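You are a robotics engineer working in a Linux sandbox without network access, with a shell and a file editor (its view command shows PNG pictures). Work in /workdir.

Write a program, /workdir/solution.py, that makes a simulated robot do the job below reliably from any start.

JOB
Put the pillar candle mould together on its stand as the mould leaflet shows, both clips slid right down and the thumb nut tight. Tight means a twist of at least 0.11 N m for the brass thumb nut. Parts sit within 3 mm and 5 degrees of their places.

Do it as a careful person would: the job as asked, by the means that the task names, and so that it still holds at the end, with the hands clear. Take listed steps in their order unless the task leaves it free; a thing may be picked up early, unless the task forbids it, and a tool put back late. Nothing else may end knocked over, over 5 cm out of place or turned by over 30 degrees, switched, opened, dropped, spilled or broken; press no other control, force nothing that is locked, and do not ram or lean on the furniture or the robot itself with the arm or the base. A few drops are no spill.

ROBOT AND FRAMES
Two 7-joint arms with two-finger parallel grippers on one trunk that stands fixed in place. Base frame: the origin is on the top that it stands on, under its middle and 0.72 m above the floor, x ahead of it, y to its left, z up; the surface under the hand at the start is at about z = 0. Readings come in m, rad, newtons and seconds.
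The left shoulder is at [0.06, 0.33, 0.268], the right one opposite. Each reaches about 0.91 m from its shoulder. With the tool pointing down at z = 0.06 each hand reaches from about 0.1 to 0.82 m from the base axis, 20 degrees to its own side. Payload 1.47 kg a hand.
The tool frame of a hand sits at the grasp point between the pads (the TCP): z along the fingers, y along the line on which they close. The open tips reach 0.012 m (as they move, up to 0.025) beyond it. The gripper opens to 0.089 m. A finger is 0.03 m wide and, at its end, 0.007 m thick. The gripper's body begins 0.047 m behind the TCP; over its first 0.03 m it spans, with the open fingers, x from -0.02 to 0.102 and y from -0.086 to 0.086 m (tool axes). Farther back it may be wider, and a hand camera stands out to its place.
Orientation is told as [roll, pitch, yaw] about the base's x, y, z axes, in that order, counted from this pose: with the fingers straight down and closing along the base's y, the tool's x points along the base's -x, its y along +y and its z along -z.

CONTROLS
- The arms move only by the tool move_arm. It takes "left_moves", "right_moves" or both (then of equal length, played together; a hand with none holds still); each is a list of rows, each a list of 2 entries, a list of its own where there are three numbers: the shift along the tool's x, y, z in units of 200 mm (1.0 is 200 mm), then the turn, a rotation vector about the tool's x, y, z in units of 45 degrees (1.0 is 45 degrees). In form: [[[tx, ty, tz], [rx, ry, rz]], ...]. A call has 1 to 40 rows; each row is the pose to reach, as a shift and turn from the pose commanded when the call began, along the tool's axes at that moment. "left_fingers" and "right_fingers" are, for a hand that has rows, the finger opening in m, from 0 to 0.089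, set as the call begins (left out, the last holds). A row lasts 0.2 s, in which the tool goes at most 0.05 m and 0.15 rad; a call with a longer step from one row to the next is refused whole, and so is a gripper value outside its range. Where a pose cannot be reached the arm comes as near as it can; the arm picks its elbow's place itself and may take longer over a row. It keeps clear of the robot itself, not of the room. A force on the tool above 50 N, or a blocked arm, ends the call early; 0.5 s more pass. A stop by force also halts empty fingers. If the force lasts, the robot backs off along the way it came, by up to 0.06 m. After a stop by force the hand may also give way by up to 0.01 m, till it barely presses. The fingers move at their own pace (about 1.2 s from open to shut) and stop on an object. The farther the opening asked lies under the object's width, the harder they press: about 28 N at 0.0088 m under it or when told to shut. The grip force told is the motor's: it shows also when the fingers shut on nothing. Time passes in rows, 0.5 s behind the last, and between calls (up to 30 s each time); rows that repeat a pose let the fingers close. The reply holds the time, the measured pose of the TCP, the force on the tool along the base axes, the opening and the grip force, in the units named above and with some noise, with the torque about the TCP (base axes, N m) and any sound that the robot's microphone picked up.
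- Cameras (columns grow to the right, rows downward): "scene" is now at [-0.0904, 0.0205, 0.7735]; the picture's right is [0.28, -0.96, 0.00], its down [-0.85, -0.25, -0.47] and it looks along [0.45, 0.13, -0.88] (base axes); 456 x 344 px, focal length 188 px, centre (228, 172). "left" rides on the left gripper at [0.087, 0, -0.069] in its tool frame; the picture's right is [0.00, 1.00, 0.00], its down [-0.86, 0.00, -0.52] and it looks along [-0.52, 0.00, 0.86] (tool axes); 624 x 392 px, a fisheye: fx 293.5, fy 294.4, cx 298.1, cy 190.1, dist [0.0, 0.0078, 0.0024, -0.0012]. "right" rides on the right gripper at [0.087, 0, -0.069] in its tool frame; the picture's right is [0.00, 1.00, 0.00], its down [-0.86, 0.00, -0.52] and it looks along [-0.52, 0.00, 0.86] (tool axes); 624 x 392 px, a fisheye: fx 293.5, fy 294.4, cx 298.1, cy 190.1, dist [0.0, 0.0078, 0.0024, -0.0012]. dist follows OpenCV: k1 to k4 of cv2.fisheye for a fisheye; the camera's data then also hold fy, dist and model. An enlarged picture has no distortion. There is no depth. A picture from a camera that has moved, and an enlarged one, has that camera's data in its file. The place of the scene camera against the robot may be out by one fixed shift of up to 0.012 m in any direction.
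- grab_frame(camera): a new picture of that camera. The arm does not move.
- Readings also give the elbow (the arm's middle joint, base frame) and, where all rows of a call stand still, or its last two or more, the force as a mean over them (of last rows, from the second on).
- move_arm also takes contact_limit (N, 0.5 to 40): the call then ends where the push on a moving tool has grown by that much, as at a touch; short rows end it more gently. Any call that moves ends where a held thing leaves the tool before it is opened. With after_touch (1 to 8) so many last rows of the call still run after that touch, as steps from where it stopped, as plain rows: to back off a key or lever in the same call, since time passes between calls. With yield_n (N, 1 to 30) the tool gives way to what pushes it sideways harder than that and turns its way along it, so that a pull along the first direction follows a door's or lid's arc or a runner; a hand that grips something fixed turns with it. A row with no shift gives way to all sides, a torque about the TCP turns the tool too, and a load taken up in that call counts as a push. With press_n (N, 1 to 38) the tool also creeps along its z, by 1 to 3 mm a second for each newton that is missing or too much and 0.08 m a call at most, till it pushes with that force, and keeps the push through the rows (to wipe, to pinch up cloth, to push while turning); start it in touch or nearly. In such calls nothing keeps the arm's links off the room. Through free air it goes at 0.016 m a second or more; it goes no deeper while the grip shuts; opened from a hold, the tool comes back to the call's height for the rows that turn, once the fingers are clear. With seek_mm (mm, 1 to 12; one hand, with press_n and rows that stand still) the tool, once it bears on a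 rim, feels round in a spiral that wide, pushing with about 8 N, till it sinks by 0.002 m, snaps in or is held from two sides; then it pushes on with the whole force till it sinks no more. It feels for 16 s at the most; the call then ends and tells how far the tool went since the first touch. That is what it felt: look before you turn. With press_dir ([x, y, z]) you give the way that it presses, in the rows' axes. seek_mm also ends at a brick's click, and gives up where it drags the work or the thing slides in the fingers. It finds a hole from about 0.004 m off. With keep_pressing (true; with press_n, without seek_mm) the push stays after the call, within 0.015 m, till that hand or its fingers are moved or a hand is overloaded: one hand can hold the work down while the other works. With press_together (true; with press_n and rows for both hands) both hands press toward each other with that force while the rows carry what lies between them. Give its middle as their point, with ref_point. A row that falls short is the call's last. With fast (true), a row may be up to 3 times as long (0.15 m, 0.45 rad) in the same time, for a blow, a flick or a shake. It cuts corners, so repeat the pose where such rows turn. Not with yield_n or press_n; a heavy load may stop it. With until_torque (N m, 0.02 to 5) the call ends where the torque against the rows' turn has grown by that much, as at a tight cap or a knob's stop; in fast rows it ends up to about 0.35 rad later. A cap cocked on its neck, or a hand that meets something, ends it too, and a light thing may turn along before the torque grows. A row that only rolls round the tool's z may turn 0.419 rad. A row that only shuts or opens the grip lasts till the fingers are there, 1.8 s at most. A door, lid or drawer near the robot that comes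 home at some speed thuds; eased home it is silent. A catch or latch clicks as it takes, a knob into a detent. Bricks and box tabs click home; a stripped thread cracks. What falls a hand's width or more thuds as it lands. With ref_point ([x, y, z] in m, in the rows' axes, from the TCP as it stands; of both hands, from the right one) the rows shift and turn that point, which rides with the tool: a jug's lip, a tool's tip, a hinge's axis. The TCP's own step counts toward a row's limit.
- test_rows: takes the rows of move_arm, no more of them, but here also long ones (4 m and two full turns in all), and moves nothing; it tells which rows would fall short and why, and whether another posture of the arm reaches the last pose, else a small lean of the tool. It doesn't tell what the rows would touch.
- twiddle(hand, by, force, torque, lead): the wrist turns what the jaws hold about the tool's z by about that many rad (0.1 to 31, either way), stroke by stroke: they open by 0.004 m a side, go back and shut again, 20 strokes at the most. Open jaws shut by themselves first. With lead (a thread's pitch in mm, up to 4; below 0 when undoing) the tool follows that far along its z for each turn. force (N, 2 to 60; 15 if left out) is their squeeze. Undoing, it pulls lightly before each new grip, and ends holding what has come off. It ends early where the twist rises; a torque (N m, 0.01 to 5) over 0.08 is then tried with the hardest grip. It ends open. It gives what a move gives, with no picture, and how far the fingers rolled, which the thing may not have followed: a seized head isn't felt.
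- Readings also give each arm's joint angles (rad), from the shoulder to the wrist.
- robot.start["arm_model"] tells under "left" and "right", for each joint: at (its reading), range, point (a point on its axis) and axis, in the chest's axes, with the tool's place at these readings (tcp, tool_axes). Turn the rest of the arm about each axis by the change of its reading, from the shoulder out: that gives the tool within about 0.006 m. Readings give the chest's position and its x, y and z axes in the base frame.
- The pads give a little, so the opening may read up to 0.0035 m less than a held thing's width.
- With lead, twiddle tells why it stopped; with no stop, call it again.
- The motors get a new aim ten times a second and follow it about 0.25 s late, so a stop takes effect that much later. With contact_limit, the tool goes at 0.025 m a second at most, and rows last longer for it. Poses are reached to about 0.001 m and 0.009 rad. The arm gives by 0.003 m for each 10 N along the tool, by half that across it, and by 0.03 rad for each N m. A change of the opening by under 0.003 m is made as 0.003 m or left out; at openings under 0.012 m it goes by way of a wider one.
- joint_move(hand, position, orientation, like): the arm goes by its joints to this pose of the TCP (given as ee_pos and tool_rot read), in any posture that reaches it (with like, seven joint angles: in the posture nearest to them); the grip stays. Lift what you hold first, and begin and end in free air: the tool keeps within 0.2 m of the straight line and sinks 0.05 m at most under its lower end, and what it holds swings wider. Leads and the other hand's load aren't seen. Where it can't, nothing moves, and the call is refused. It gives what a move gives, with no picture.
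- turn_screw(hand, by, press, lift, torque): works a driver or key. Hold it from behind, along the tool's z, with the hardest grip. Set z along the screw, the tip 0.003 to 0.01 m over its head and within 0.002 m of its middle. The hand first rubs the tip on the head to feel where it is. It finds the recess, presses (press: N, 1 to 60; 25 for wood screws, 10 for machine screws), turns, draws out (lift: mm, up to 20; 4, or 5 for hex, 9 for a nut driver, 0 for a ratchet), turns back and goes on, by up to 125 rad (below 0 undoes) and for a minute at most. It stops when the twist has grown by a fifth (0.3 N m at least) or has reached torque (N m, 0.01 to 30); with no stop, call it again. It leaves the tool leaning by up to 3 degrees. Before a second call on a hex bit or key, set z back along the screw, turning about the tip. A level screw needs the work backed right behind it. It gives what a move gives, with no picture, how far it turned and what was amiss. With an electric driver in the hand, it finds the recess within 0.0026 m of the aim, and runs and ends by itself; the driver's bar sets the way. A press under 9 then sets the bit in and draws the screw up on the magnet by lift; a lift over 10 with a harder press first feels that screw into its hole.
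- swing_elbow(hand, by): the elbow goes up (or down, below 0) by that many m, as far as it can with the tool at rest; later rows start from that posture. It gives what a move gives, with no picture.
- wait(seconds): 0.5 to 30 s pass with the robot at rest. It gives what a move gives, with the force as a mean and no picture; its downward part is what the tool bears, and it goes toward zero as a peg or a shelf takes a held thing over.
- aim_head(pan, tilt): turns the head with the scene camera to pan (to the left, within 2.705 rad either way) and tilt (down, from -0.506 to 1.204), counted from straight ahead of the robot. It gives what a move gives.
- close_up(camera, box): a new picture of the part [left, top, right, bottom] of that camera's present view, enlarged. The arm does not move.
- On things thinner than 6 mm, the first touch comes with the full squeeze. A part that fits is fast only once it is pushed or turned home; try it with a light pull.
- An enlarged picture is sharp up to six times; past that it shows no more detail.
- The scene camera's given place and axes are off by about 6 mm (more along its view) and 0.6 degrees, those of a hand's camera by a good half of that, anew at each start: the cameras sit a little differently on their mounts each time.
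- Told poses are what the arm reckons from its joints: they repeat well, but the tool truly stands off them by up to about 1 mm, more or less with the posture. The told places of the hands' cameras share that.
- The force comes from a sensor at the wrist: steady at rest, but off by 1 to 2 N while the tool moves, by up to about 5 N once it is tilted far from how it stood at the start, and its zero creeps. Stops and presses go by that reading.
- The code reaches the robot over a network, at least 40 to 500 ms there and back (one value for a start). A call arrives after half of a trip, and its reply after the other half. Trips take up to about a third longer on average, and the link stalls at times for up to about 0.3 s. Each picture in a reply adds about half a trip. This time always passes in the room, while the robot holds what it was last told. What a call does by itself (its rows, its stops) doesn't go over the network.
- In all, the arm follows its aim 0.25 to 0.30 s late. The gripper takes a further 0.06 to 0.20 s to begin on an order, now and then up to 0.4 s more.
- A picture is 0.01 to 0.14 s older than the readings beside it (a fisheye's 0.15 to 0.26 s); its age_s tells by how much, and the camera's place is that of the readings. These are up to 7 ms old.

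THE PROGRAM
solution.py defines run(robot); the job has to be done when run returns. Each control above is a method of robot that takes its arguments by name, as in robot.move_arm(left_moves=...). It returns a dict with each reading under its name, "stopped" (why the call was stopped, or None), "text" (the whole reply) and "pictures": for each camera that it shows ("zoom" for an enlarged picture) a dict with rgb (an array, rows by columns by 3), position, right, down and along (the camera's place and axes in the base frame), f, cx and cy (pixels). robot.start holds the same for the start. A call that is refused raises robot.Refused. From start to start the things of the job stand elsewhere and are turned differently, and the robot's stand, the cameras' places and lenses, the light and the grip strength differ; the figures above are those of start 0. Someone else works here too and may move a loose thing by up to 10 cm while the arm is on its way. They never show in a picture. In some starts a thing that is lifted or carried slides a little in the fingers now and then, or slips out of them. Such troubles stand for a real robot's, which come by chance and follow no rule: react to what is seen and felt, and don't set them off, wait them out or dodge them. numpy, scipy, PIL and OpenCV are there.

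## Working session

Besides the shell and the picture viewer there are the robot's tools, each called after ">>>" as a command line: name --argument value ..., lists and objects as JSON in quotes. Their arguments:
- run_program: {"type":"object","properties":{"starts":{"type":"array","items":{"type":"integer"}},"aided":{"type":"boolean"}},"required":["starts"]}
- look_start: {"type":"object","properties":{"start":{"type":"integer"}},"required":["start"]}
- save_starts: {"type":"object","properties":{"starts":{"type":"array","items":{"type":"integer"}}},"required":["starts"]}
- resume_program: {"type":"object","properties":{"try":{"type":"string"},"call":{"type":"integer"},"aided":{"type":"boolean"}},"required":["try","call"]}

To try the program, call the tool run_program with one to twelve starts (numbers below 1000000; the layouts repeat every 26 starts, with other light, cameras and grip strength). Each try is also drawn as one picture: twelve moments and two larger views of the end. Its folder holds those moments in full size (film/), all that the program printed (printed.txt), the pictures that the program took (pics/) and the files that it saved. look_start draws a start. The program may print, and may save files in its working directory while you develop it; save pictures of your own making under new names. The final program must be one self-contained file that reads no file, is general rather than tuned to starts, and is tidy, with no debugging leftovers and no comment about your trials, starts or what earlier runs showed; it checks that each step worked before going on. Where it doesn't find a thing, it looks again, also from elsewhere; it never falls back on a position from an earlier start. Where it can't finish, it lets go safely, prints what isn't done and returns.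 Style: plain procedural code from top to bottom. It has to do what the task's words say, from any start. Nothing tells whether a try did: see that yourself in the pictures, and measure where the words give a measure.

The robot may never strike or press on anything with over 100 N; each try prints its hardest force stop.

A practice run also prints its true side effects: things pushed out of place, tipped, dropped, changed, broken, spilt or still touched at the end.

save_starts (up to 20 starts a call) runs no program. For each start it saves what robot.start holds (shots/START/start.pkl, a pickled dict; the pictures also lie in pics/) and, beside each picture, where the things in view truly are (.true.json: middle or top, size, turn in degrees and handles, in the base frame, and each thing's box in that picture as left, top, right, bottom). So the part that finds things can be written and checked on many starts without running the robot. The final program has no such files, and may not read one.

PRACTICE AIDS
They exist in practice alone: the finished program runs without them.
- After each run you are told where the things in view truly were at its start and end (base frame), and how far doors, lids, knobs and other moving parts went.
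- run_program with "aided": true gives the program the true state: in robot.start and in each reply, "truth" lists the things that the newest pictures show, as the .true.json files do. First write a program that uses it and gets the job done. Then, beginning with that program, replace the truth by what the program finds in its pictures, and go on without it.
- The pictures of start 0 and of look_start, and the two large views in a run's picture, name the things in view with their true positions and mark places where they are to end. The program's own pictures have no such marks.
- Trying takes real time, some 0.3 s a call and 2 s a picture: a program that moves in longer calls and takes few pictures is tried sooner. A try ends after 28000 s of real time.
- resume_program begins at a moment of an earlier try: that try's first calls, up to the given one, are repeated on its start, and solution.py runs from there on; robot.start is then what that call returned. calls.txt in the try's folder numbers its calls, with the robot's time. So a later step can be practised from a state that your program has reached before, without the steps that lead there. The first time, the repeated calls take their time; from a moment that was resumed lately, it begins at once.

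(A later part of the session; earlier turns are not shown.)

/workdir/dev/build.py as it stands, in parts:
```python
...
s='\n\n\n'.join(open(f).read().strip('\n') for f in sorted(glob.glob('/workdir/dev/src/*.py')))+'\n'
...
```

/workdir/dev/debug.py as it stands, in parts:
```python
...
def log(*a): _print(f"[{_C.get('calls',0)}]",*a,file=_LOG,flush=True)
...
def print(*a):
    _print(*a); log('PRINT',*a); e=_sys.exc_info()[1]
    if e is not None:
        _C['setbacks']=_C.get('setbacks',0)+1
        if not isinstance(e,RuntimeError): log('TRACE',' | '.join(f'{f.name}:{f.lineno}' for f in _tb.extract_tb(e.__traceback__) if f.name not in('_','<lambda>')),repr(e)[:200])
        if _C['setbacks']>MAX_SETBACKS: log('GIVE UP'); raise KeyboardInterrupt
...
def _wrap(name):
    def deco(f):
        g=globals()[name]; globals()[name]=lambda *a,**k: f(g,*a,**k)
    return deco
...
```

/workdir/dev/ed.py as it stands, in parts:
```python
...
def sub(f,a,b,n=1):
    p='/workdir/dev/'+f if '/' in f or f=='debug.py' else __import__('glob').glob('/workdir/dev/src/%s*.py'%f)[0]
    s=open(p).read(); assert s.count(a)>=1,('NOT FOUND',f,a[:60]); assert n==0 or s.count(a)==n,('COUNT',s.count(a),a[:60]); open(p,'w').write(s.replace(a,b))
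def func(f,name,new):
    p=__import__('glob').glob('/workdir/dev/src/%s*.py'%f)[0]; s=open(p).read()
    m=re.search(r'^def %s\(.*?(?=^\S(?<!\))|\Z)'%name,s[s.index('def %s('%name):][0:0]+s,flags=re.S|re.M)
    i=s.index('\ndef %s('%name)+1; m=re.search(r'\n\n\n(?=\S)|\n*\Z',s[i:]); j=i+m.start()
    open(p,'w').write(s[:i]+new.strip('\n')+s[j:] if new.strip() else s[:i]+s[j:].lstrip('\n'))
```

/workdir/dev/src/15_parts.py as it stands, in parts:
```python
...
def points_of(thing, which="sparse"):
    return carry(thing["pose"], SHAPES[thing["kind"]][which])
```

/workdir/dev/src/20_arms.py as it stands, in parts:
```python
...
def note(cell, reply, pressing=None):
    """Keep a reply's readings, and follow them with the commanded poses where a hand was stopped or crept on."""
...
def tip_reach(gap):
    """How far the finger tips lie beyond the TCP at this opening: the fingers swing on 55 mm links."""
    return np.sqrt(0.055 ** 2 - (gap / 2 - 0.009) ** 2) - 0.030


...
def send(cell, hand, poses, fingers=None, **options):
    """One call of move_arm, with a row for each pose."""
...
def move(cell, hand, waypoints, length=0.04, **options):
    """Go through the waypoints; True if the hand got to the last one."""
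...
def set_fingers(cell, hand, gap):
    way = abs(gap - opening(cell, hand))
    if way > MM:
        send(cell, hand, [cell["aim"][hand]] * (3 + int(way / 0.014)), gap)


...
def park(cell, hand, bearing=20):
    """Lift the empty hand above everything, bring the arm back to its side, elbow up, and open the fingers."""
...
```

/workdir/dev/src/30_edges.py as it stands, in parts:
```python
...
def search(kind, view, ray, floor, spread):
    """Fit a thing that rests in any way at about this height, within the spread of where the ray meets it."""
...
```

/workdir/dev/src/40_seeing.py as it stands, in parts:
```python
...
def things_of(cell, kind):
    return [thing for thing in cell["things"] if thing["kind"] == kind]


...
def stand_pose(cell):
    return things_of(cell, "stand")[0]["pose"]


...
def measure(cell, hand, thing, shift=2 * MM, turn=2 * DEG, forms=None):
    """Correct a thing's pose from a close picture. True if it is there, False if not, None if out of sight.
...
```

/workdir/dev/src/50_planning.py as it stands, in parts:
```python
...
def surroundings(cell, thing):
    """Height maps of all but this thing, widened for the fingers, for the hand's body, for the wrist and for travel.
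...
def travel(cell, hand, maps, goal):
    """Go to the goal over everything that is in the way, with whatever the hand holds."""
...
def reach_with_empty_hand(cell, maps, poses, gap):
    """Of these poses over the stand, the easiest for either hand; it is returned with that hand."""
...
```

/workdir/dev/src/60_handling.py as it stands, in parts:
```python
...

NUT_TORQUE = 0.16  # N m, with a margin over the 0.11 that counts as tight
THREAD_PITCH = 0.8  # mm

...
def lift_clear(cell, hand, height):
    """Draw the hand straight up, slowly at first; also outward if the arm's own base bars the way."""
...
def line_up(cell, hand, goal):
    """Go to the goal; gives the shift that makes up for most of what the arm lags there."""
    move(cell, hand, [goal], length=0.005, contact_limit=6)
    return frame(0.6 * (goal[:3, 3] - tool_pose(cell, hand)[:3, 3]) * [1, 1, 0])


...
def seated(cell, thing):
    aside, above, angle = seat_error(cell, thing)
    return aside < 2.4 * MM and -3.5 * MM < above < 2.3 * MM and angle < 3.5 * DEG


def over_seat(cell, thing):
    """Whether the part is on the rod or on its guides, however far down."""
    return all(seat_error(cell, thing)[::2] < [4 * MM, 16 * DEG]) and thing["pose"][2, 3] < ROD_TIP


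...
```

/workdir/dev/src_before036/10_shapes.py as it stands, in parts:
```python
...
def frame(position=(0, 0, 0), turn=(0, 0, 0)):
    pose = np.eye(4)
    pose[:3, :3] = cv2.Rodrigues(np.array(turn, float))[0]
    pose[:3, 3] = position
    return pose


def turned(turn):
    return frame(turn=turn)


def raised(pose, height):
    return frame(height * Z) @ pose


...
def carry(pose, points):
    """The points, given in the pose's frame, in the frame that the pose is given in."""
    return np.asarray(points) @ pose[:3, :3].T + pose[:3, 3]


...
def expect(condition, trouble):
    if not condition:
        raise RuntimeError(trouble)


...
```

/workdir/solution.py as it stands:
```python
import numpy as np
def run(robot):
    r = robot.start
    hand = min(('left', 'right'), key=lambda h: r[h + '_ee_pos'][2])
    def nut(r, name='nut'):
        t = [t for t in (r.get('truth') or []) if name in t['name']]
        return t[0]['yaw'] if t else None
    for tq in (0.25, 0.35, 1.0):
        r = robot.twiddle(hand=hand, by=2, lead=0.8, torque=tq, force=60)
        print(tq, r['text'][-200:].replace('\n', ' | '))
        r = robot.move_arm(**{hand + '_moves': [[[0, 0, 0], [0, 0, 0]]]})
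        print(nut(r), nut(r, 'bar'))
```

>>> resume_program --try "041_start43625" --call 408 --aided true

```text
start 43625: the program ran to its end; ended at 1163 s after 6 calls; force stops 0; side effects: none; picture: runs/056_start43625/film.png
truly, at the start (base frame, m): red rubber seal middle [0.296, 0.254, 0.012], turned -1.0 degrees; mould half middle [0.234, 0.39, 0.046], turned 5.0 degrees; blue mould clip middle [0.31, -0.235, 0.041], turned -86.0 degrees; mould half middle [0.392, 0.387, 0.014], turned 65.0 degrees; blue mould clip middle [0.305, -0.17, 0.041], turned -86.0 degrees; yellow pouring collar middle [0.171, 0.233, 0.019], turned 166.0 degrees; centring bar middle [0.258, -0.191, 0.011], turned 88.0 degrees; brass thumb nut middle [0.22, -0.368, 0.006], turned 102.0 degrees; mould leaflet middle [0.508, -0.326, 0.133], turned -86.0 degrees; mould stand middle [0.235, -0.04, 0.066], turned -90.0 degrees; mould clip board middle [0.26, -0.239, 0.012], turned -86.0 degrees; mould shell board middle [0.252, 0.315, 0.003], turned -91.0 degrees
truly, at the end (base frame, m): mould half middle [0.249, -0.04, 0.054], turned -90.0 degrees; blue mould clip middle [0.235, -0.001, 0.057], turned 89.0 degrees; mould half middle [0.221, -0.04, 0.054], turned 90.0 degrees; blue mould clip middle [0.235, -0.078, 0.057], turned -90.0 degrees; yellow pouring collar middle [0.235, -0.041, 0.099], turned 118.0 degrees; centring bar middle [0.235, -0.04, 0.117], turned 89.0 degrees; brass thumb nut middle [0.235, -0.04, 0.128], turned 138.0 degrees; mould stand middle [0.235, -0.04, 0.066], turned -90.0 degrees; mould clip board middle [0.26, -0.239, 0.012], turned -86.0 degrees; drilled craft stick middle [0.32, 0.498, 0.015], turned -90.0 degrees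; sticky-footed wick middle [0.2, 0.501, 0.037], turned 0.0 degrees; drilled craft stick middle [0.32, 0.546, 0.015], turned -90.0 degrees; mould shell board middle [0.252, 0.315, 0.003], turned -91.0 degrees; sticky-footed wick middle [0.2, 0.547, 0.037], turned 0.0 degrees; stick board middle [0.32, 0.57, 0.007], turned -90.0 degrees; drilled craft stick middle [0.32, 0.594, 0.015], turned -90.0 degrees
0.25 556] | chest position: [0.0001, 0.0, 0.2679] | chest axes: [[1.0, 0.0, 0.0], [0.0, 1.0, 0.0], [0.0, 0.0, 1.0]] | fingers rolled: 0.367 | strokes: 2 | stopped: the twist at the wrist rose to the torque asked for
146.0 89.0
0.35 558] | chest position: [0.0001, 0.0, 0.2679] | chest axes: [[1.0, 0.0, 0.0], [0.0, 1.0, 0.0], [0.0, 0.0, 1.0]] | fingers rolled: 0.122 | strokes: 2 | stopped: the twist at the wrist rose to the torque asked for
139.0 89.0
1.0 592, 0.518, 0.967, 2.538] | right_elbow: [-0.0659, -0.3001, 0.5361] | chest position: [0.0001, 0.0, 0.2679] | chest axes: [[1.0, 0.0, 0.0], [0.0, 1.0, 0.0], [0.0, 0.0, 1.0]] | fingers rolled: 2.007 | strokes: 2
138.0 89.0
```

```bash
cd /workdir && cp dev/final_v1.py solution.py; cat dev/build.py; cat dev/debug.py | head -120; cat dev/ed.py
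```

```text
import sys,glob,re,zlib,base64,pickle
# build.py [final] [survey] [resume=path/cellN.pkl] [extra=file]
s='\n\n\n'.join(open(f).read().strip('\n') for f in sorted(glob.glob('/workdir/dev/src/*.py')))+'\n'
if 'final' not in sys.argv:
    s+=open('/workdir/dev/debug.py').read()
    if 'survey' in sys.argv: s+='STOP_AFTER_SURVEY=True\n'
    for a in sys.argv:
        if a.startswith('resume='):
            c=pickle.load(open(a[7:],'rb')); c={k:c[k] for k in('mount','things','ground')}
            s+='import zlib,base64\nRESUME=zlib.decompress(base64.b64decode(%r))\n'%base64.b64encode(zlib.compress(pickle.dumps(c)))
for a in sys.argv:
    if a.startswith('extra='): s+=open(a[6:]).read()
open('/workdir/solution.py','w').write(s); compile(s,'s','exec')


# ================================================================ DEV HOOKS
import time as _time, pickle as _pickle
_LOG=open('log.txt','w'); _C={}; _N=[0]; _T0=_time.time()
np.set_printoptions(suppress=True,linewidth=200)
_KIND={'red rubber seal':'seal','mould half':'half','blue mould clip':'clip','yellow pouring collar':'collar','centring bar':'bar','brass thumb nut':'nut','mould stand':'stand'}
_print=print
def log(*a): _print(f"[{_C.get('calls',0)}]",*a,file=_LOG,flush=True)
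import sys as _sys, traceback as _tb
def print(*a):
    _print(*a); log('PRINT',*a); e=_sys.exc_info()[1]
    if e is not None:
        _C['setbacks']=_C.get('setbacks',0)+1
        if not isinstance(e,RuntimeError): log('TRACE',' | '.join(f'{f.name}:{f.lineno}' for f in _tb.extract_tb(e.__traceback__) if f.name not in('_','<lambda>')),repr(e)[:200])
        if _C['setbacks']>MAX_SETBACKS: log('GIVE UP'); raise KeyboardInterrupt
def show(p): return f"{np.round(p[:3,3]*1e3,1).tolist()} {np.round(Rotation.from_matrix(p[:3,:3]).as_euler('xyz',degrees=True),1).tolist()}"
def _dump(v,m,pose,txt):
    im=v['rgb'][:,:,::-1].copy()
    if pose is not None:
        p,r=outline(m,pose,v)
        if len(p):
            idx,px,n=edge_index(v,carry(pose,p),r@pose[:3,:3].T)
            for q,g in zip(px,v['gaps'][idx]): cv2.circle(im,tuple(int(x*16) for x in q),18,(0,255,0) if g<2.1 else (0,0,255),-1,cv2.LINE_AA,4)
    cv2.putText(im,txt,(4,30),0,0.6,(255,255,0),2); _N[0]+=1; cv2.imwrite('m%03d.jpg'%_N[0],im); return 'm%03d'%_N[0]
def _wrap(name):
    def deco(f):
        g=globals()[name]; globals()[name]=lambda *a,**k: f(g,*a,**k)
    return deco
def _slim(v): return {k:x for k,x in v.items() if k not in('gaps','nearest','edge_points','edge_normals','edge_strength')}
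@_wrap('best_fit')
def _(g,model,pose,view,*a):
    r=g(model,pose,view,*a); _C['fit']=(view,model,pose,r); return r
@_wrap('measure')
def _(g,cell,hand,thing,*a):
    _C['fit']=None; r=g(cell,hand,thing,*a)
    if _C['fit']:
        v,m,p,(s,q)=_C['fit']; d=apart(p,spun_like(q,p) if thing['kind'] in ROUND else q); n=_dump(v,m,q,f"{thing['kind']} {s:.2f}")
        log('   ',n,thing['kind'],'held' if cell['held'] and cell['held']['thing'] is thing else '',f"{s:.2f} d={d[0]*1e3:.1f}mm {d[1]/DEG:.1f}deg",show(thing['pose']),f"sure {thing['sureness']:.0f}" if thing['kind'] in TELLTALES else '','' if r else 'FAILED')
        if s<0.7: _pickle.dump((_slim(v),thing['kind'],p,a[:2]),open(n+'.pkl','wb'))
    else: log('    unseen',thing['kind'])
    return r
@_wrap('wide_view')
def _(g,cell,hand):
    v=g(cell,hand); _pickle.dump((_slim(v),[dict(t) for t in cell['things']]),open('w%d.pkl'%_C['calls'],'wb')); return v
@_wrap('sight_stand')
def _(g,cell,hand):
    r=g(cell,hand); log('    sight',np.round(r[:3,3]*1e3,1).tolist()); return r
@_wrap('search')
def _(g,kind,view,*a):
    t=_time.time(); r=g(kind,view,*a); n=_dump(view,SHAPES[kind],r[1],f"search {kind} {r[0]:.2f}"); log('   ',n,'search',kind,f"{r[0]:.2f} v={share_shown(SHAPES[kind],r[1],view) if r[1] is not None else 0:.1f}",show(r[1]) if r[1] is not None else '',f"{_time.time()-t:.1f}s")
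    _pickle.dump((_slim(view),kind,a),open(n+'.pkl','wb'))
    return r
@_wrap('send')
def _(g,cell,hand,poses,fingers=None,**o):
    r=g(cell,hand,poses,fingers,**o); e=(tool_pose(cell,hand)[:3,3]-poses[-1][:3,3])*1e3
    extra=[l[:170] for l in r['text'].split('\n') if not l.startswith(('left_','right_','chest','time_s','head')) and 'joints allow' not in l and 'so far' not in l]
    if extra or norm(force(cell,hand))>3 or norm(e)>2 or r[hand+'_elbow'][2]<0.2: log('      move',hand,np.round(np.array(r[hand+'_ee_pos'])*1e3,1).tolist(),'err',np.round(e,1).tolist(),'F',r[hand+'_contact_force'],'open',r[hand+'_opening'],{k:x for k,x in o.items() if k in('contact_limit','press_n')},'elbow %.2f'%r[hand+'_elbow'][2],*extra[:2])
    return r
@_wrap('in_reach')
def _(g,cell,hand,w):
    r=g(cell,hand,w)
    if not r: log('      refused',hand,len(w),_C.get('text','')[:200].replace('\n',' '))
    return r
def _planlog(name):
    @_wrap(name)
    def _(g,cell,thing):
        t=_time.time(); p=g(cell,thing)
        log(name,thing['kind'],show(thing['pose']),f"{_time.time()-t:.1f}s",*([p['hand'],'w',round(p['width']*1e3),'grip',show(p['grip']),'goal',show(p['goal']),'tilts',[round(angle_between(-Z,(e@p['grip'])[:3,2])/DEG) for e in (thing['pose'],p['goal'])]] if p else ['NONE'])); return p
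_planlog('fitting_plan'); _planlog('shifting_plan')
def _trace(name):
    @_wrap(name)
    def _(g,cell,*a,**k):
        log(' ',name,*[x for x in a if isinstance(x,(str,tuple))]); r=g(cell,*a,**k)
        if name in('lower_into','pick_up') and not r: log(' ',name,'FALSE')
        if name.startswith('calibrate'): P=carry(inverse(cell['camera'][a[0]]),0.07*Z); log('  offset',np.round((carry(cell['mount'][a[0]],P)-P)*1e3,1).tolist(),'match %.2f'%_C['fit'][3][0])
        if name=='calibrate_on_stand': log('  mount',show(cell['mount'][a[0]]),'stand',show(stand_pose(cell)))
        return r
for _n in 'look_from calibrate_on_pads calibrate_on_stand inspect pick_up set_down fit_on lower_into push_down screw_down recover'.split(): _trace(_n)
def _save(cell,name): _pickle.dump({**{k:x for k,x in cell.items() if k not in('robot','held')},'ground':{k:np.float16(x) for k,x in cell['ground'].items() if k!='spots'},'start':{k:x for k,x in cell['robot'].start.items() if k!='pictures'}},open(name,'wb'))
@_wrap('advance')
def _(g,cell):
    log('ADVANCE',next_kind(cell),f"t={cell['reading']['time_s']} real={_time.time()-_T0:.0f}"); _save(cell,'cell%d.pkl'%_C['calls']); return g(cell)
@_wrap('get_ready')
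def _(g,cell):
    if RESUME:
        c=_pickle.loads(RESUME); cell.update({k:c[k] for k in('mount','things')}); cell['ground'].update({k:np.float32(x) for k,x in c['ground'].items()}); cell['ready']=True; return
    g(cell); h=relief(cell); cv2.imwrite('relief.png',cv2.applyColorMap(np.uint8(np.sqrt(np.clip(h,0,.28)/.28)*255),cv2.COLORMAP_TURBO)[::-2,::-2])
    log('FOUND',[t['kind'] for t in cell['things'][2:]],'MISSING',missing(cell,SEATS))
    if STOP_AFTER_SURVEY: _save(cell,'cell.pkl'); SEATS.clear()
class _Spy:
    def __init__(s,r): s.r=r; s.start=r.start; s.Refused=r.Refused; _C['calls']=0
    def __getattr__(s,n):
        def f(**k):
            try: r=getattr(s.r,n)(**k)
            except s.Refused as e: _C['text']='REFUSED '+str(e); log('      REFUSED',n,str(e)[:150]); raise
            _C['calls']+=1; _C['text']=r['text']
            if 'leant' in r['text']: _print('LEANT at call',_C['calls'],n)
            if n=='twiddle': log('      twiddle',[l for l in r['text'].split('\n') if not l.startswith(('left','right','chest','time'))])
            return r
        return f
@_wrap('run')
def _(g,robot):
    if RESUME: robot.start['pictures']={h:robot.grab_frame(camera=h)['pictures'][h] for h in HANDS}
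    try: g(_Spy(robot))
    except KeyboardInterrupt: pass
    log('END real=%.0f'%(_time.time()-_T0))
RESUME=None; STOP_AFTER_SURVEY=False; MAX_SETBACKS=8
import re
def sub(f,a,b,n=1):
    p='/workdir/dev/'+f if '/' in f or f=='debug.py' else __import__('glob').glob('/workdir/dev/src/%s*.py'%f)[0]
    s=open(p).read(); assert s.count(a)>=1,('NOT FOUND',f,a[:60]); assert n==0 or s.count(a)==n,('COUNT',s.count(a),a[:60]); open(p,'w').write(s.replace(a,b))
def func(f,name,new):
    p=__import__('glob').glob('/workdir/dev/src/%s*.py'%f)[0]; s=open(p).read()
    m=re.search(r'^def %s\(.*?(?=^\S(?<!\))|\Z)'%name,s[s.index('def %s('%name):][0:0]+s,flags=re.S|re.M)
    i=s.index('\ndef %s('%name)+1; m=re.search(r'\n\n\n(?=\S)|\n*\Z',s[i:]); j=i+m.start()
    open(p,'w').write(s[:i]+new.strip('\n')+s[j:] if new.strip() else s[:i]+s[j:].lstrip('\n'))
```

```bash
cd /workdir && cp -r dev/src dev/src_v1 && python3 - <<'EOF'
import sys; sys.path.insert(0,'dev')
from ed import sub, func
sub('60', '''NUT_TORQUE = 0.16  # N m, with a margin over the 0.11 that counts as tight
''', '''SNUG_TORQUE = 0.15  # N m, at which the nut has been run down; 0.11 counts as tight
FIRM_TORQUE = 0.2  # N m, to which it is then tightened, unless the fingers slip first
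''')
func('60', 'screw_down', '''
def tighten(cell, hand, gap):
    """Grip the nut and turn it in small steps; gives the most twist that it bore over three of them.

    Single readings jump as the pads ride over the nut's corners, so one alone doesn't show that it is tight.
    """
    zero, twists, borne = cell["reading"][hand + "_moment"][2], [0, 0], 0
    set_fingers(cell, hand, 0)
    while borne < FIRM_TORQUE and len(twists) < 40:
        twists.append(send(cell, hand, [cell["aim"][hand] @ turned(2 * DEG * Z)])[hand + "_moment"][2] - zero)
        borne = max(borne, np.mean(twists[-3:]))
    set_fingers(cell, hand, gap)
    return borne


def screw_down(cell, nut):
    """Take the nut from straight above, run it down the thread and tighten it."""
    seat, gap, maps = stand_pose(cell) @ SEATS["nut"][0], 0.036, surroundings(cell, nut)
    grip = DOWNWARD @ frame(-(tip_reach(0.026) + 4 * MM) * Z)
    poses = [seat @ turned(yaw * DEG * Z) @ grip for yaw in range(0, 360, 15)]
    hand, goal = reach_with_empty_hand(cell, maps, poses, gap)
    snug = tight = False
    for _ in range(10):
        travel(cell, hand, maps, raised(goal, 0.035))
        expect(measure(cell, hand, nut) and over_seat(cell, nut), "the nut is not on the rod")
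        expect(seated(cell, nut) or not snug, "the nut binds before it is down")
        if tight:
            measure(cell, hand, things_of(cell, "bar")[0], 2 * MM, 5 * DEG)
            park(cell, hand)
            return
        onto = frame(points_of(nut, "middle") - carry(seat, SHAPES["nut"]["middle"])) @ goal
        onto = line_up(cell, hand, raised(onto, 0.012)) @ onto
        expect(move(cell, hand, [onto], length=0.004, contact_limit=6), "the fingers met something beside the nut")
        if snug:
            snug = tight = tighten(cell, hand, gap) >= SNUG_TORQUE
        else:
            reply = note(cell, cell["robot"].twiddle(hand=hand, by=25, lead=THREAD_PITCH, torque=SNUG_TORQUE))
            snug = "torque" in (reply["stopped"] or "")
        lift_clear(cell, hand, 0.03)
    raise RuntimeError("the nut does not get tight")
''')
sub('debug.py', '''@_wrap('in_reach')''', '''@_wrap('tighten')
def _(g,cell,hand,gap):
    _C['M']=[cell['reading'][hand+'_moment'][2]]; _C['Mh']=hand; r=g(cell,hand,gap); log('    tighten %.3f'%r,_C.pop('M'),'grip',_C.pop('G')); return r
@_wrap('in_reach')''')
sub('debug.py', '''            if n=='twiddle': log(''', '''            if 'M' in _C: _C['M'].append(r[_C['Mh']+'_moment'][2]); _C['G']=max(_C.get('G',0),r[_C['Mh']+'_grip_force'])
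            if n=='twiddle': log(''')
EOF
cat > dev/x_nut.py <<'EOF'


# test: tighten from the moment after the last twiddle, then undo with an independent probe
def run(robot):
    r = robot.start
    hand = min(HANDS, key=lambda h: r[h + '_ee_pos'][2])
    cell = dict(robot=robot, aim={})
    note(cell, r)
    def nut(name='nut'):
        t = [t for t in (cell['reading'].get('truth') or []) if name in t['name']]
        return t[0]['yaw'] if t else None
    M = []; real = globals()['send']
    def spy(*a, **k):
        r = real(*a, **k); M.append((r[hand + '_moment'][2], nut())); return r
    globals()['send'] = spy
    before = nut()
    borne = tighten(cell, hand, 0.036)
    print('borne %.3f' % borne, 'nut', before, '->', nut(), 'bar', nut('bar'), [m for m, _ in M])
    note(cell, robot.wait(seconds=30)); M.clear()
    set_fingers(cell, hand, 0); print('grip', cell['reading'][hand + '_grip_force'])
    for _ in range(14):
        spy(cell, hand, [cell['aim'][hand] @ turned(-2 * DEG * Z)])
    print('undo', M)
EOF
python3 dev/build.py final extra=dev/x_nut.py
```

```text
(no output)
```

>>> resume_program --try "041_start43625" --call 408 --aided true

```text
start 43625: the program ran to its end; ended at 1194 s after 31 calls; force stops 0; side effects: mould nut is still touched; picture: runs/057_start43625/film.png
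truly, at the start (base frame, m): red rubber seal middle [0.296, 0.254, 0.012], turned -1.0 degrees; mould half middle [0.234, 0.39, 0.046], turned 5.0 degrees; blue mould clip middle [0.31, -0.235, 0.041], turned -86.0 degrees; mould half middle [0.392, 0.387, 0.014], turned 65.0 degrees; blue mould clip middle [0.305, -0.17, 0.041], turned -86.0 degrees; yellow pouring collar middle [0.171, 0.233, 0.019], turned 166.0 degrees; centring bar middle [0.258, -0.191, 0.011], turned 88.0 degrees; brass thumb nut middle [0.22, -0.368, 0.006], turned 102.0 degrees; mould leaflet middle [0.508, -0.326, 0.133], turned -86.0 degrees; mould stand middle [0.235, -0.04, 0.066], turned -90.0 degrees; mould clip board middle [0.26, -0.239, 0.012], turned -86.0 degrees; mould shell board middle [0.252, 0.315, 0.003], turned -91.0 degrees
truly, at the end (base frame, m): red rubber seal middle [0.235, -0.04, 0.02], turned -44.0 degrees; mould half middle [0.249, -0.04, 0.054], turned -90.0 degrees; blue mould clip middle [0.235, -0.001, 0.057], turned 89.0 degrees; mould half middle [0.221, -0.04, 0.054], turned 90.0 degrees; blue mould clip middle [0.235, -0.078, 0.057], turned -90.0 degrees; yellow pouring collar middle [0.235, -0.041, 0.1], turned 118.0 degrees; centring bar middle [0.235, -0.04, 0.117], turned 89.0 degrees; brass thumb nut middle [0.235, -0.04, 0.128], turned 175.0 degrees; mould stand middle [0.235, -0.04, 0.066], turned -90.0 degrees; mould clip board middle [0.26, -0.239, 0.012], turned -86.0 degrees; drilled craft stick middle [0.32, 0.498, 0.015], turned -90.0 degrees; sticky-footed wick middle [0.2, 0.501, 0.037], turned 0.0 degrees; drilled craft stick middle [0.32, 0.546, 0.015], turned -90.0 degrees; mould shell board middle [0.252, 0.315, 0.003], turned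 -91.0 degrees; sticky-footed wick middle [0.2, 0.547, 0.037], turned 0.0 degrees; stick board middle [0.32, 0.57, 0.007], turned -90.0 degrees
borne 0.227 nut 160.0 -> 150.0 bar 89.0 [-0.12, 0.17, 0.18, 0.15, 0.14, 0.09, 0.07, -0.01, 0.09, 0.16, 0.15, 0.2, 0.22, 0.23, -0.02]
grip 27.4
undo [(0.03, 150.0), (-0.22, 150.0), (-0.12, 151.0), (-0.22, 153.0), (-0.2, 155.0), (-0.18, 157.0), (-0.11, 159.0), (-0.14, 161.0), (-0.07, 163.0), (-0.14, 165.0), (-0.09, 167.0), (-0.1, 169.0), (-0.11, 171.0), (-0.07, 174.0), (-0.09, 175.0)]
```

>>> resume_program --try "040_start985966" --call 369 --aided true

```text
start 985966: the program ran to its end; ended at 1032 s after 31 calls; force stops 0; side effects: mould nut is still touched; picture: runs/058_start985966/film.png
truly, at the start (base frame, m): red rubber seal middle [0.205, 0.37, 0.012], turned 4.0 degrees; mould half middle [0.219, 0.126, 0.014], turned 177.0 degrees; blue mould clip middle [0.31, -0.25, 0.041], turned -90.0 degrees; mould half middle [0.3, 0.37, 0.046], turned 87.0 degrees; blue mould clip middle [0.31, -0.185, 0.041], turned -90.0 degrees; yellow pouring collar middle [0.209, 0.277, 0.019], turned 85.0 degrees; centring bar middle [0.214, -0.273, 0.011], turned 117.0 degrees; brass thumb nut middle [0.206, -0.369, 0.006], turned -108.0 degrees; mould leaflet middle [0.543, -0.333, 0.133], turned -81.0 degrees; mould clip board middle [0.26, -0.25, 0.012], turned -90.0 degrees; mould stand middle [0.235, -0.04, 0.066], turned -90.0 degrees; mould shell board middle [0.26, 0.285, 0.003], turned -90.0 degrees
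truly, at the end (base frame, m): mould half middle [0.249, -0.04, 0.054], turned -90.0 degrees; blue mould clip middle [0.236, -0.002, 0.057], turned 88.0 degrees; mould half middle [0.222, -0.04, 0.054], turned 90.0 degrees; blue mould clip middle [0.235, -0.079, 0.057], turned -90.0 degrees; yellow pouring collar middle [0.235, -0.04, 0.1], turned 42.0 degrees; centring bar middle [0.235, -0.04, 0.117], turned 90.0 degrees; brass thumb nut middle [0.235, -0.04, 0.128], turned -6.0 degrees; mould stand middle [0.235, -0.04, 0.066], turned -90.0 degrees; mould clip board middle [0.26, -0.25, 0.012], turned -90.0 degrees; drilled craft stick middle [0.32, 0.498, 0.015], turned -90.0 degrees; sticky-footed wick middle [0.2, 0.501, 0.037], turned 0.0 degrees; drilled craft stick middle [0.32, 0.546, 0.015], turned -90.0 degrees; sticky-footed wick middle [0.2, 0.547, 0.037], turned 0.0 degrees; stick board middle [0.32, 0.57, 0.007], turned -90.0 degrees; mould shell board middle [0.26, 0.285, 0.003], turned -90.0 degrees; drilled craft stick middle [0.32, 0.594, 0.015], turned -90.0 degrees
borne 0.207 nut -26.0 -> -29.0 bar 90.0 [0.03, 0.24, 0.21, 0.19, 0.17, 0.13, 0.1, 0.08, 0.02, 0.03, 0.13, 0.2, 0.23, 0.28, 0.01]
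grip 27.9
undo [(0.01, -29.0), (-0.1, -29.0), (-0.17, -29.0), (-0.23, -28.0), (-0.17, -26.0), (-0.21, -24.0), (-0.2, -22.0), (-0.14, -20.0), (-0.16, -18.0), (-0.14, -16.0), (-0.06, -14.0), (-0.09, -12.0), (-0.09, -10.0), (-0.07, -8.0), (-0.02, -6.0)]
```

>>> resume_program --try "041_start321280" --call 396 --aided true

```text
start 321280: the program ran to its end; ended at 1026 s after 21 calls; force stops 0; side effects: mould nut is still touched; picture: runs/059_start321280/film.png
truly, at the start (base frame, m): red rubber seal middle [0.332, 0.19, 0.012], turned 47.0 degrees; mould half middle [0.253, 0.381, 0.045], turned 101.0 degrees; blue mould clip middle [0.301, -0.271, 0.041], turned -90.0 degrees; mould half middle [0.307, 0.336, 0.046], turned 73.0 degrees; blue mould clip middle [0.3, -0.206, 0.041], turned -90.0 degrees; yellow pouring collar middle [0.2, 0.227, 0.019], turned -122.0 degrees; centring bar middle [0.31, -0.36, 0.011], turned -157.0 degrees; brass thumb nut middle [0.169, -0.316, 0.012], turned 176.0 degrees; mould leaflet middle [0.471, -0.323, 0.133], turned -88.0 degrees; mould stand middle [0.235, -0.04, 0.066], turned -90.0 degrees; mould clip board middle [0.251, -0.271, 0.012], turned -90.0 degrees
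truly, at the end (base frame, m): red rubber seal middle [0.235, -0.04, 0.02], turned 19.0 degrees; mould half middle [0.222, -0.041, 0.054], turned 90.0 degrees; blue mould clip middle [0.235, -0.002, 0.057], turned 90.0 degrees; mould half middle [0.249, -0.041, 0.054], turned -90.0 degrees; blue mould clip middle [0.235, -0.079, 0.057], turned -90.0 degrees; yellow pouring collar middle [0.235, -0.041, 0.1], turned -173.0 degrees; centring bar middle [0.235, -0.04, 0.117], turned -90.0 degrees; brass thumb nut middle [0.235, -0.04, 0.128], turned -168.0 degrees; mould stand middle [0.235, -0.04, 0.066], turned -90.0 degrees; mould clip board middle [0.251, -0.271, 0.012], turned -90.0 degrees; drilled craft stick middle [0.32, 0.498, 0.015], turned -90.0 degrees; sticky-footed wick middle [0.2, 0.501, 0.037], turned 0.0 degrees; drilled craft stick middle [0.32, 0.546, 0.015], turned -90.0 degrees; mould shell board middle [0.272, 0.273, 0.003], turned -93.0 degrees; sticky-footed wick middle [0.2, 0.547, 0.037], turned 0.0 degrees; stick board middle [0.32, 0.57, 0.007], turned -90.0 degrees
borne 0.230 nut 178.0 -> 174.0 bar -90.0 [0.04, 0.23, 0.24, 0.28, 0.02]
grip 23.9
undo [(0.01, 174.0), (-0.05, 174.0), (-0.01, 174.0), (-0.08, 174.0), (-0.15, 174.0), (-0.2, 174.0), (-0.14, 176.0), (-0.17, 178.0), (-0.17, -180.0), (-0.15, -178.0), (-0.14, -176.0), (-0.01, -174.0), (-0.11, -172.0), (-0.11, -170.0), (-0.08, -168.0)]
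```

```bash
cd /workdir && python3 dev/build.py && python3 - <<'EOF'
import random,glob,re
used={int(re.search(r'start(\d+)',d).group(1)) for d in glob.glob('/workdir/runs/*start*')}
r=random.SystemRandom(); s=[]
while len(s)<24:
    x=r.randrange(1000000)
    if x not in used and x not in s: s.append(x)
print(s, [x%26 for x in s])
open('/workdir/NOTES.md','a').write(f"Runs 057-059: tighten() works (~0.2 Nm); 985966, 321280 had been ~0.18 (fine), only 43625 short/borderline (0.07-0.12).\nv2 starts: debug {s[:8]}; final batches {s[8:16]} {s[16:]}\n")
EOF
```

```text
[436286, 16205, 753265, 422821, 732821, 244918, 530674, 886378, 526444, 379017, 438869, 216410, 158002, 243169, 570640, 310811, 985753, 827353, 993501, 402728, 808499, 469246, 650130, 599125] [6, 7, 19, 9, 11, 24, 14, 12, 22, 15, 15, 12, 0, 17, 18, 7, 15, 7, 15, 14, 3, 24, 0, 7]
```

>>> run_program --starts '[436286,16205,753265,422821,732821,244918,530674,886378]'

```text
start 436286: the program ran to its end; ended at 893 s after 381 calls; force stops 0; side effects: none; picture: runs/060_start436286/film.png
truly, at the start (base frame, m): red rubber seal middle [0.303, 0.271, 0.012], turned -71.0 degrees; mould half middle [0.39, 0.37, 0.014], turned 90.0 degrees; blue mould clip middle [0.303, -0.24, 0.041], turned -85.0 degrees; mould half middle [0.229, 0.339, 0.046], turned 111.0 degrees; blue mould clip middle [0.298, -0.175, 0.041], turned -85.0 degrees; yellow pouring collar middle [0.238, 0.222, 0.019], turned 8.0 degrees; centring bar middle [0.291, -0.333, 0.011], turned -95.0 degrees; brass thumb nut middle [0.187, -0.362, 0.01], turned -70.0 degrees; mould leaflet middle [0.521, -0.296, 0.133], turned -78.0 degrees; mould stand middle [0.235, -0.04, 0.066], turned -90.0 degrees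; mould clip board middle [0.253, -0.244, 0.012], turned -85.0 degrees; mould shell board middle [0.269, 0.287, 0.003], turned -82.0 degrees
truly, at the end (base frame, m): red rubber seal middle [0.235, -0.04, 0.02], turned -114.0 degrees; mould half middle [0.249, -0.04, 0.054], turned -90.0 degrees; blue mould clip middle [0.234, -0.002, 0.057], turned 90.0 degrees; mould half middle [0.221, -0.04, 0.054], turned 90.0 degrees; blue mould clip middle [0.234, -0.078, 0.057], turned -90.0 degrees; yellow pouring collar middle [0.235, -0.04, 0.099], turned -33.0 degrees; centring bar middle [0.235, -0.04, 0.117], turned -90.0 degrees; brass thumb nut middle [0.235, -0.04, 0.128], turned 41.0 degrees; drilled craft stick middle [0.32, 0.498, 0.015], turned -90.0 degrees; sticky-footed wick middle [0.2, 0.501, 0.037], turned 0.0 degrees; drilled craft stick middle [0.32, 0.546, 0.015], turned -90.0 degrees; mould leaflet middle [0.521, -0.296, 0.133], turned -78.0 degrees; sticky-footed wick middle [0.2, 0.547, 0.037], turned 0.0 degrees; mould shell board middle [0.269, 0.287, 0.003], turned -82.0 degrees; stick board middle [0.32, 0.57, 0.007], turned -90.0 degrees; drilled craft stick middle [0.32, 0.594, 0.015], turned -90.0 degrees
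Setback: a collar is no longer where it was.
The mould is assembled and the nut is tight.

start 16205: the program ran to its end; ended at 770 s after 334 calls; force stops 0; side effects: none; picture: runs/060_start16205/film.png
truly, at the start (base frame, m): red rubber seal middle [0.275, -0.184, 0.012], turned 173.0 degrees; mould half middle [0.121, 0.004, 0.046], turned 69.0 degrees; blue mould clip middle [0.25, -0.635, 0.041], turned -80.0 degrees; mould half middle [0.262, -0.048, 0.046], turned 0.0 degrees; blue mould clip middle [0.239, -0.571, 0.041], turned -80.0 degrees; yellow pouring collar middle [0.14, -0.093, 0.019], turned -126.0 degrees; centring bar middle [0.124, -0.684, 0.011], turned -58.0 degrees; brass thumb nut middle [0.18, -0.703, 0.012], turned 10.0 degrees; mould clip board middle [0.201, -0.643, 0.012], turned -80.0 degrees; mould shell board middle [0.197, -0.084, 0.003], turned -95.0 degrees; drilled craft stick middle [0.27, 0.148, 0.015], turned -90.0 degrees; drilled craft stick middle [0.27, 0.196, 0.015], turned -90.0 degrees; stick board middle [0.27, 0.22, 0.007], turned -90.0 degrees; drilled craft stick middle [0.27, 0.244, 0.015], turned -90.0 degrees; sticky-footed wick middle [0.15, 0.151, 0.037], turned 0.0 degrees
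truly, at the end (base frame, m): red rubber seal middle [0.186, -0.39, 0.02], turned 153.0 degrees; mould half middle [0.199, -0.39, 0.054], turned -90.0 degrees; blue mould clip middle [0.185, -0.352, 0.057], turned 93.0 degrees; mould half middle [0.171, -0.391, 0.054], turned 91.0 degrees; blue mould clip middle [0.185, -0.428, 0.057], turned -90.0 degrees; yellow pouring collar middle [0.186, -0.39, 0.099], turned 150.0 degrees; centring bar middle [0.185, -0.39, 0.117], turned -90.0 degrees; brass thumb nut middle [0.185, -0.39, 0.128], turned 41.0 degrees; drilled craft stick middle [0.27, 0.292, 0.015], turned -90.0 degrees; mould stand middle [0.185, -0.39, 0.066], turned -90.0 degrees; pouring board middle [0.2, 0.5, 0.009], turned -90.0 degrees; drilled craft stick middle [0.27, 0.244, 0.015], turned -90.0 degrees; sticky-footed wick middle [0.15, 0.289, 0.037], turned 0.0 degrees; stick board middle [0.27, 0.22, 0.007], turned -90.0 degrees; drilled craft stick middle [0.27, 0.196, 0.015], turned -90.0 degrees; sticky-footed wick middle [0.15, 0.243, 0.037], turned 0.0 degrees
The mould is assembled and the nut is tight.

start 753265: the program ran to its end; ended at 779 s after 333 calls; force stops 0; side effects: none; picture: runs/060_start753265/film.png
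truly, at the start (base frame, m): red rubber seal middle [0.335, 0.217, 0.012], turned 21.0 degrees; mould half middle [0.19, 0.373, 0.046], turned 166.0 degrees; blue mould clip middle [0.303, -0.247, 0.041], turned -92.0 degrees; mould half middle [0.312, 0.353, 0.046], turned 98.0 degrees; blue mould clip middle [0.305, -0.182, 0.041], turned -92.0 degrees; yellow pouring collar middle [0.222, 0.266, 0.019], turned -178.0 degrees; centring bar middle [0.187, -0.242, 0.011], turned -12.0 degrees; brass thumb nut middle [0.175, -0.351, 0.011], turned -74.0 degrees; mould leaflet middle [0.524, -0.317, 0.133], turned -77.0 degrees; mould stand middle [0.235, -0.04, 0.066], turned -90.0 degrees; mould clip board middle [0.253, -0.245, 0.012], turned -92.0 degrees; mould shell board middle [0.262, 0.298, 0.003], turned -86.0 degrees
truly, at the end (base frame, m): red rubber seal middle [0.235, -0.04, 0.02], turned -16.0 degrees; mould half middle [0.249, -0.04, 0.054], turned -89.0 degrees; blue mould clip middle [0.235, -0.002, 0.057], turned 92.0 degrees; mould half middle [0.221, -0.041, 0.054], turned 90.0 degrees; blue mould clip middle [0.236, -0.079, 0.057], turned -88.0 degrees; yellow pouring collar middle [0.234, -0.04, 0.099], turned -179.0 degrees; centring bar middle [0.235, -0.04, 0.117], turned 90.0 degrees; brass thumb nut middle [0.235, -0.04, 0.128], turned -57.0 degrees; drilled craft stick middle [0.32, 0.498, 0.015], turned -90.0 degrees; sticky-footed wick middle [0.2, 0.501, 0.037], turned 0.0 degrees; mould leaflet middle [0.524, -0.317, 0.133], turned -77.0 degrees; drilled craft stick middle [0.32, 0.546, 0.015], turned -90.0 degrees; sticky-footed wick middle [0.2, 0.547, 0.037], turned 0.0 degrees; mould shell board middle [0.262, 0.298,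 0.003], turned -86.0 degrees; stick board middle [0.32, 0.57, 0.007], turned -90.0 degrees; drilled craft stick middle [0.32, 0.594, 0.015], turned -90.0 degrees
The mould is assembled and the nut is tight.

start 422821: the program ran to its end; ended at 845 s after 390 calls; force stops 0; side effects: none; picture: runs/060_start422821/film.png
truly, at the start (base frame, m): red rubber seal middle [0.323, 0.187, 0.012], turned 164.0 degrees; mould half middle [0.224, 0.333, 0.046], turned 89.0 degrees; blue mould clip middle [0.296, -0.236, 0.041], turned -84.0 degrees; mould half middle [0.388, 0.326, 0.014], turned -36.0 degrees; blue mould clip middle [0.289, -0.172, 0.041], turned -84.0 degrees; yellow pouring collar middle [0.166, 0.211, 0.016], turned 19.0 degrees; centring bar middle [0.294, -0.34, 0.011], turned 57.0 degrees; brass thumb nut middle [0.236, -0.264, 0.012], turned 78.0 degrees; mould leaflet middle [0.515, -0.331, 0.133], turned -76.0 degrees; mould stand middle [0.235, -0.04, 0.066], turned -90.0 degrees; mould clip board middle [0.247, -0.242, 0.012], turned -84.0 degrees; mould shell board middle [0.263, 0.26, 0.003], turned -89.0 degrees
truly, at the end (base frame, m): red rubber seal middle [0.235, -0.04, 0.02], turned 73.0 degrees; mould half middle [0.221, -0.041, 0.054], turned 90.0 degrees; blue mould clip middle [0.235, -0.003, 0.057], turned 90.0 degrees; mould half middle [0.249, -0.04, 0.054], turned -90.0 degrees; blue mould clip middle [0.235, -0.079, 0.057], turned -90.0 degrees; yellow pouring collar middle [0.235, -0.04, 0.099], turned -44.0 degrees; centring bar middle [0.235, -0.04, 0.117], turned 90.0 degrees; brass thumb nut middle [0.235, -0.04, 0.128], turned 101.0 degrees; drilled craft stick middle [0.32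, 0.498, 0.015], turned -90.0 degrees; mould leaflet middle [0.515, -0.331, 0.133], turned -76.0 degrees; sticky-footed wick middle [0.2, 0.501, 0.037], turned 0.0 degrees; drilled craft stick middle [0.32, 0.546, 0.015], turned -90.0 degrees; sticky-footed wick middle [0.2, 0.547, 0.037], turned 0.0 degrees; stick board middle [0.32, 0.57, 0.007], turned -90.0 degrees; drilled craft stick middle [0.32, 0.594, 0.015], turned -90.0 degrees; mould shell board middle [0.263, 0.26, 0.003], turned -89.0 degrees
Setback: the half is not between the fingers.
The mould is assembled and the nut is tight.

start 732821: the program ran to its end; ended at 1086 s after 448 calls; force stops 0; side effects: none; picture: runs/060_start732821/film.png
truly, at the start (base frame, m): red rubber seal middle [0.358, 0.359, 0.01], turned -123.0 degrees; mould half middle [0.192, 0.236, 0.046], turned -66.0 degrees; blue mould clip middle [0.297, -0.251, 0.041], turned -92.0 degrees; mould half middle [0.281, 0.332, 0.046], turned -77.0 degrees; blue mould clip middle [0.299, -0.186, 0.041], turned -92.0 degrees; yellow pouring collar middle [0.279, 0.22, 0.019], turned -26.0 degrees; centring bar middle [0.288, -0.332, 0.011], turned -148.0 degrees; brass thumb nut middle [0.176, -0.276, 0.012], turned -39.0 degrees; mould leaflet middle [0.541, -0.297, 0.133], turned -80.0 degrees; mould clip board middle [0.247, -0.249, 0.012], turned -92.0 degrees; mould stand middle [0.235, -0.04, 0.066], turned -90.0 degrees; mould shell board middle [0.259, 0.3, 0.003], turned -94.0 degrees
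truly, at the end (base frame, m): red rubber seal middle [0.235, -0.04, 0.02], turned 146.0 degrees; mould half middle [0.248, -0.04, 0.054], turned -91.0 degrees; blue mould clip middle [0.235, -0.002, 0.057], turned 89.0 degrees; mould half middle [0.221, -0.039, 0.054], turned 89.0 degrees; blue mould clip middle [0.234, -0.078, 0.057], turned -92.0 degrees; yellow pouring collar middle [0.234, -0.039, 0.099], turned -70.0 degrees; centring bar middle [0.235, -0.04, 0.117], turned -90.0 degrees; brass thumb nut middle [0.235, -0.04, 0.128], turned -21.0 degrees; drilled craft stick middle [0.32, 0.498, 0.015], turned -90.0 degrees; sticky-footed wick middle [0.2, 0.501, 0.037], turned 0.0 degrees; drilled craft stick middle [0.32, 0.546, 0.015], turned -90.0 degrees; sticky-footed wick middle [0.2, 0.547, 0.037], turned 0.0 degrees; mould shell board middle [0.259, 0.3, 0.003], turned -94.0 degrees; mould leaflet middle [0.541, -0.297, 0.133], turned -80.0 degrees; stick board middle [0.32, 0.57, 0.007], turned -90.0 degrees; drilled craft stick middle [0.32, 0.594, 0.015], turned -90.0 degrees
Setback: a part slipped out of the fingers on the way.
Setback: a part slipped out of the fingers on the way.
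The mould is assembled and the nut is tight.

start 244918: the program ran to its end; ended at 814 s after 354 calls; force stops 0; side effects: none; picture: runs/060_start244918/film.png
truly, at the start (base frame, m): red rubber seal middle [0.332, 0.19, 0.012], turned 47.0 degrees; mould half middle [0.253, 0.381, 0.045], turned 101.0 degrees; blue mould clip middle [0.301, -0.271, 0.041], turned -90.0 degrees; mould half middle [0.307, 0.336, 0.046], turned 73.0 degrees; blue mould clip middle [0.3, -0.206, 0.041], turned -90.0 degrees; yellow pouring collar middle [0.2, 0.227, 0.019], turned -122.0 degrees; centring bar middle [0.31, -0.36, 0.011], turned -157.0 degrees; brass thumb nut middle [0.169, -0.316, 0.012], turned 176.0 degrees; mould leaflet middle [0.471, -0.323, 0.133], turned -88.0 degrees; mould clip board middle [0.251, -0.271, 0.012], turned -90.0 degrees; mould stand middle [0.235, -0.04, 0.066], turned -90.0 degrees
truly, at the end (base frame, m): red rubber seal middle [0.235, -0.04, 0.02], turned 30.0 degrees; mould half middle [0.249, -0.04, 0.054], turned -90.0 degrees; blue mould clip middle [0.235, -0.001, 0.057], turned 90.0 degrees; mould half middle [0.221, -0.039, 0.054], turned 89.0 degrees; blue mould clip middle [0.235, -0.078, 0.057], turned -90.0 degrees; yellow pouring collar middle [0.236, -0.04, 0.099], turned 160.0 degrees; centring bar middle [0.235, -0.04, 0.117], turned -90.0 degrees; brass thumb nut middle [0.235, -0.04, 0.128], turned -161.0 degrees; mould leaflet middle [0.471, -0.323, 0.133], turned -88.0 degrees; drilled craft stick middle [0.32, 0.498, 0.015], turned -90.0 degrees; sticky-footed wick middle [0.2, 0.501, 0.037], turned 0.0 degrees; drilled craft stick middle [0.32, 0.546, 0.015], turned -90.0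 degrees; sticky-footed wick middle [0.2, 0.547, 0.037], turned 0.0 degrees; stick board middle [0.32, 0.57, 0.007], turned -90.0 degrees; drilled craft stick middle [0.32, 0.594, 0.015], turned -90.0 degrees; mould shell board middle [0.272, 0.273, 0.003], turned -93.0 degrees
The mould is assembled and the nut is tight.

start 530674: the program ran to its end; ended at 986 s after 383 calls; force stops 0; side effects: none; picture: runs/060_start530674/film.png
truly, at the start (base frame, m): red rubber seal middle [0.17, 0.306, 0.011], turned -65.0 degrees; mould half middle [0.213, 0.452, 0.016], turned 4.0 degrees; blue mould clip middle [0.293, -0.29, 0.041], turned -96.0 degrees; mould half middle [0.256, 0.239, 0.046], turned 63.0 degrees; blue mould clip middle [0.3, -0.226, 0.041], turned -96.0 degrees; yellow pouring collar middle [0.332, 0.207, 0.019], turned 93.0 degrees; centring bar middle [0.164, -0.263, 0.011], turned 163.0 degrees; brass thumb nut middle [0.235, -0.31, 0.012], turned 160.0 degrees; mould leaflet middle [0.494, -0.324, 0.133], turned -100.0 degrees; mould stand middle [0.235, -0.04, 0.066], turned -90.0 degrees; mould clip board middle [0.243, -0.285, 0.012], turned -96.0 degrees; mould shell board middle [0.26, 0.285, 0.003], turned -90.0 degrees
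truly, at the end (base frame, m): red rubber seal middle [0.235, -0.04, 0.02], turned -103.0 degrees; mould half middle [0.249, -0.041, 0.054], turned -91.0 degrees; blue mould clip middle [0.235, -0.002, 0.057], turned 89.0 degrees; mould half middle [0.221, -0.04, 0.054], turned 89.0 degrees; blue mould clip middle [0.235, -0.078, 0.057], turned -90.0 degrees; yellow pouring collar middle [0.236, -0.04, 0.099], turned 55.0 degrees; centring bar middle [0.234, -0.04, 0.117], turned -89.0 degrees; brass thumb nut middle [0.235, -0.04, 0.128], turned -173.0 degrees; mould leaflet middle [0.494, -0.324, 0.133], turned -100.0 degrees; drilled craft stick middle [0.32, 0.498, 0.015], turned -90.0 degrees; sticky-footed wick middle [0.2, 0.501, 0.037], turned 0.0 degrees; drilled craft stick middle [0.32, 0.546, 0.015], turned -90.0 degrees; sticky-footed wick middle [0.2, 0.547, 0.037], turned 0.0 degrees; stick board middle [0.32, 0.57, 0.007], turned -90.0 degrees; drilled craft stick middle [0.32, 0.594, 0.015], turned -90.0 degrees; mould shell board middle [0.26, 0.285, 0.003], turned -90.0 degrees
The mould is assembled and the nut is tight.

start 886378: the program ran to its end; ended at 843 s after 377 calls; force stops 0; side effects: none; picture: runs/060_start886378/film.png
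truly, at the start (base frame, m): red rubber seal middle [0.3, 0.179, 0.011], turned 122.0 degrees; mould half middle [0.175, 0.384, 0.045], turned 93.0 degrees; blue mould clip middle [0.31, -0.25, 0.041], turned -90.0 degrees; mould half middle [0.289, 0.324, 0.046], turned -11.0 degrees; blue mould clip middle [0.31, -0.185, 0.041], turned -90.0 degrees; yellow pouring collar middle [0.173, 0.188, 0.017], turned -25.0 degrees; centring bar middle [0.242, -0.169, 0.011], turned -59.0 degrees; brass thumb nut middle [0.197, -0.369, 0.006], turned 45.0 degrees; mould leaflet middle [0.565, -0.333, 0.133], turned -87.0 degrees; mould stand middle [0.235, -0.04, 0.066], turned -90.0 degrees; mould clip board middle [0.26, -0.25, 0.012], turned -90.0 degrees; mould shell board middle [0.247, 0.285, 0.003], turned -87.0 degrees
truly, at the end (base frame, m): red rubber seal middle [0.235, -0.041, 0.02], turned 153.0 degrees; mould half middle [0.221, -0.04, 0.054], turned 90.0 degrees; blue mould clip middle [0.235, -0.001, 0.057], turned 90.0 degrees; mould half middle [0.249, -0.04, 0.054], turned -90.0 degrees; blue mould clip middle [0.235, -0.078, 0.057], turned -90.0 degrees; yellow pouring collar middle [0.235, -0.041, 0.099], turned -67.0 degrees; centring bar middle [0.235, -0.04, 0.117], turned -90.0 degrees; brass thumb nut middle [0.235, -0.04, 0.128], turned 155.0 degrees; drilled craft stick middle [0.32, 0.498, 0.015], turned -90.0 degrees; sticky-footed wick middle [0.2, 0.501, 0.037], turned 0.0 degrees; drilled craft stick middle [0.32, 0.546, 0.015], turned -90.0 degrees; sticky-footed wick middle [0.2, 0.547, 0.037], turned 0.0 degrees; stick board middle [0.32, 0.57, 0.007], turned -90.0 degrees; drilled craft stick middle [0.32, 0.594, 0.015], turned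 -90.0 degrees; mould leaflet middle [0.565, -0.333, 0.133], turned -87.0 degrees; mould shell board middle [0.247, 0.285, 0.003], turned -87.0 degrees
Setback: the half did not come up with the hand.
The mould is assembled and the nut is tight.
```

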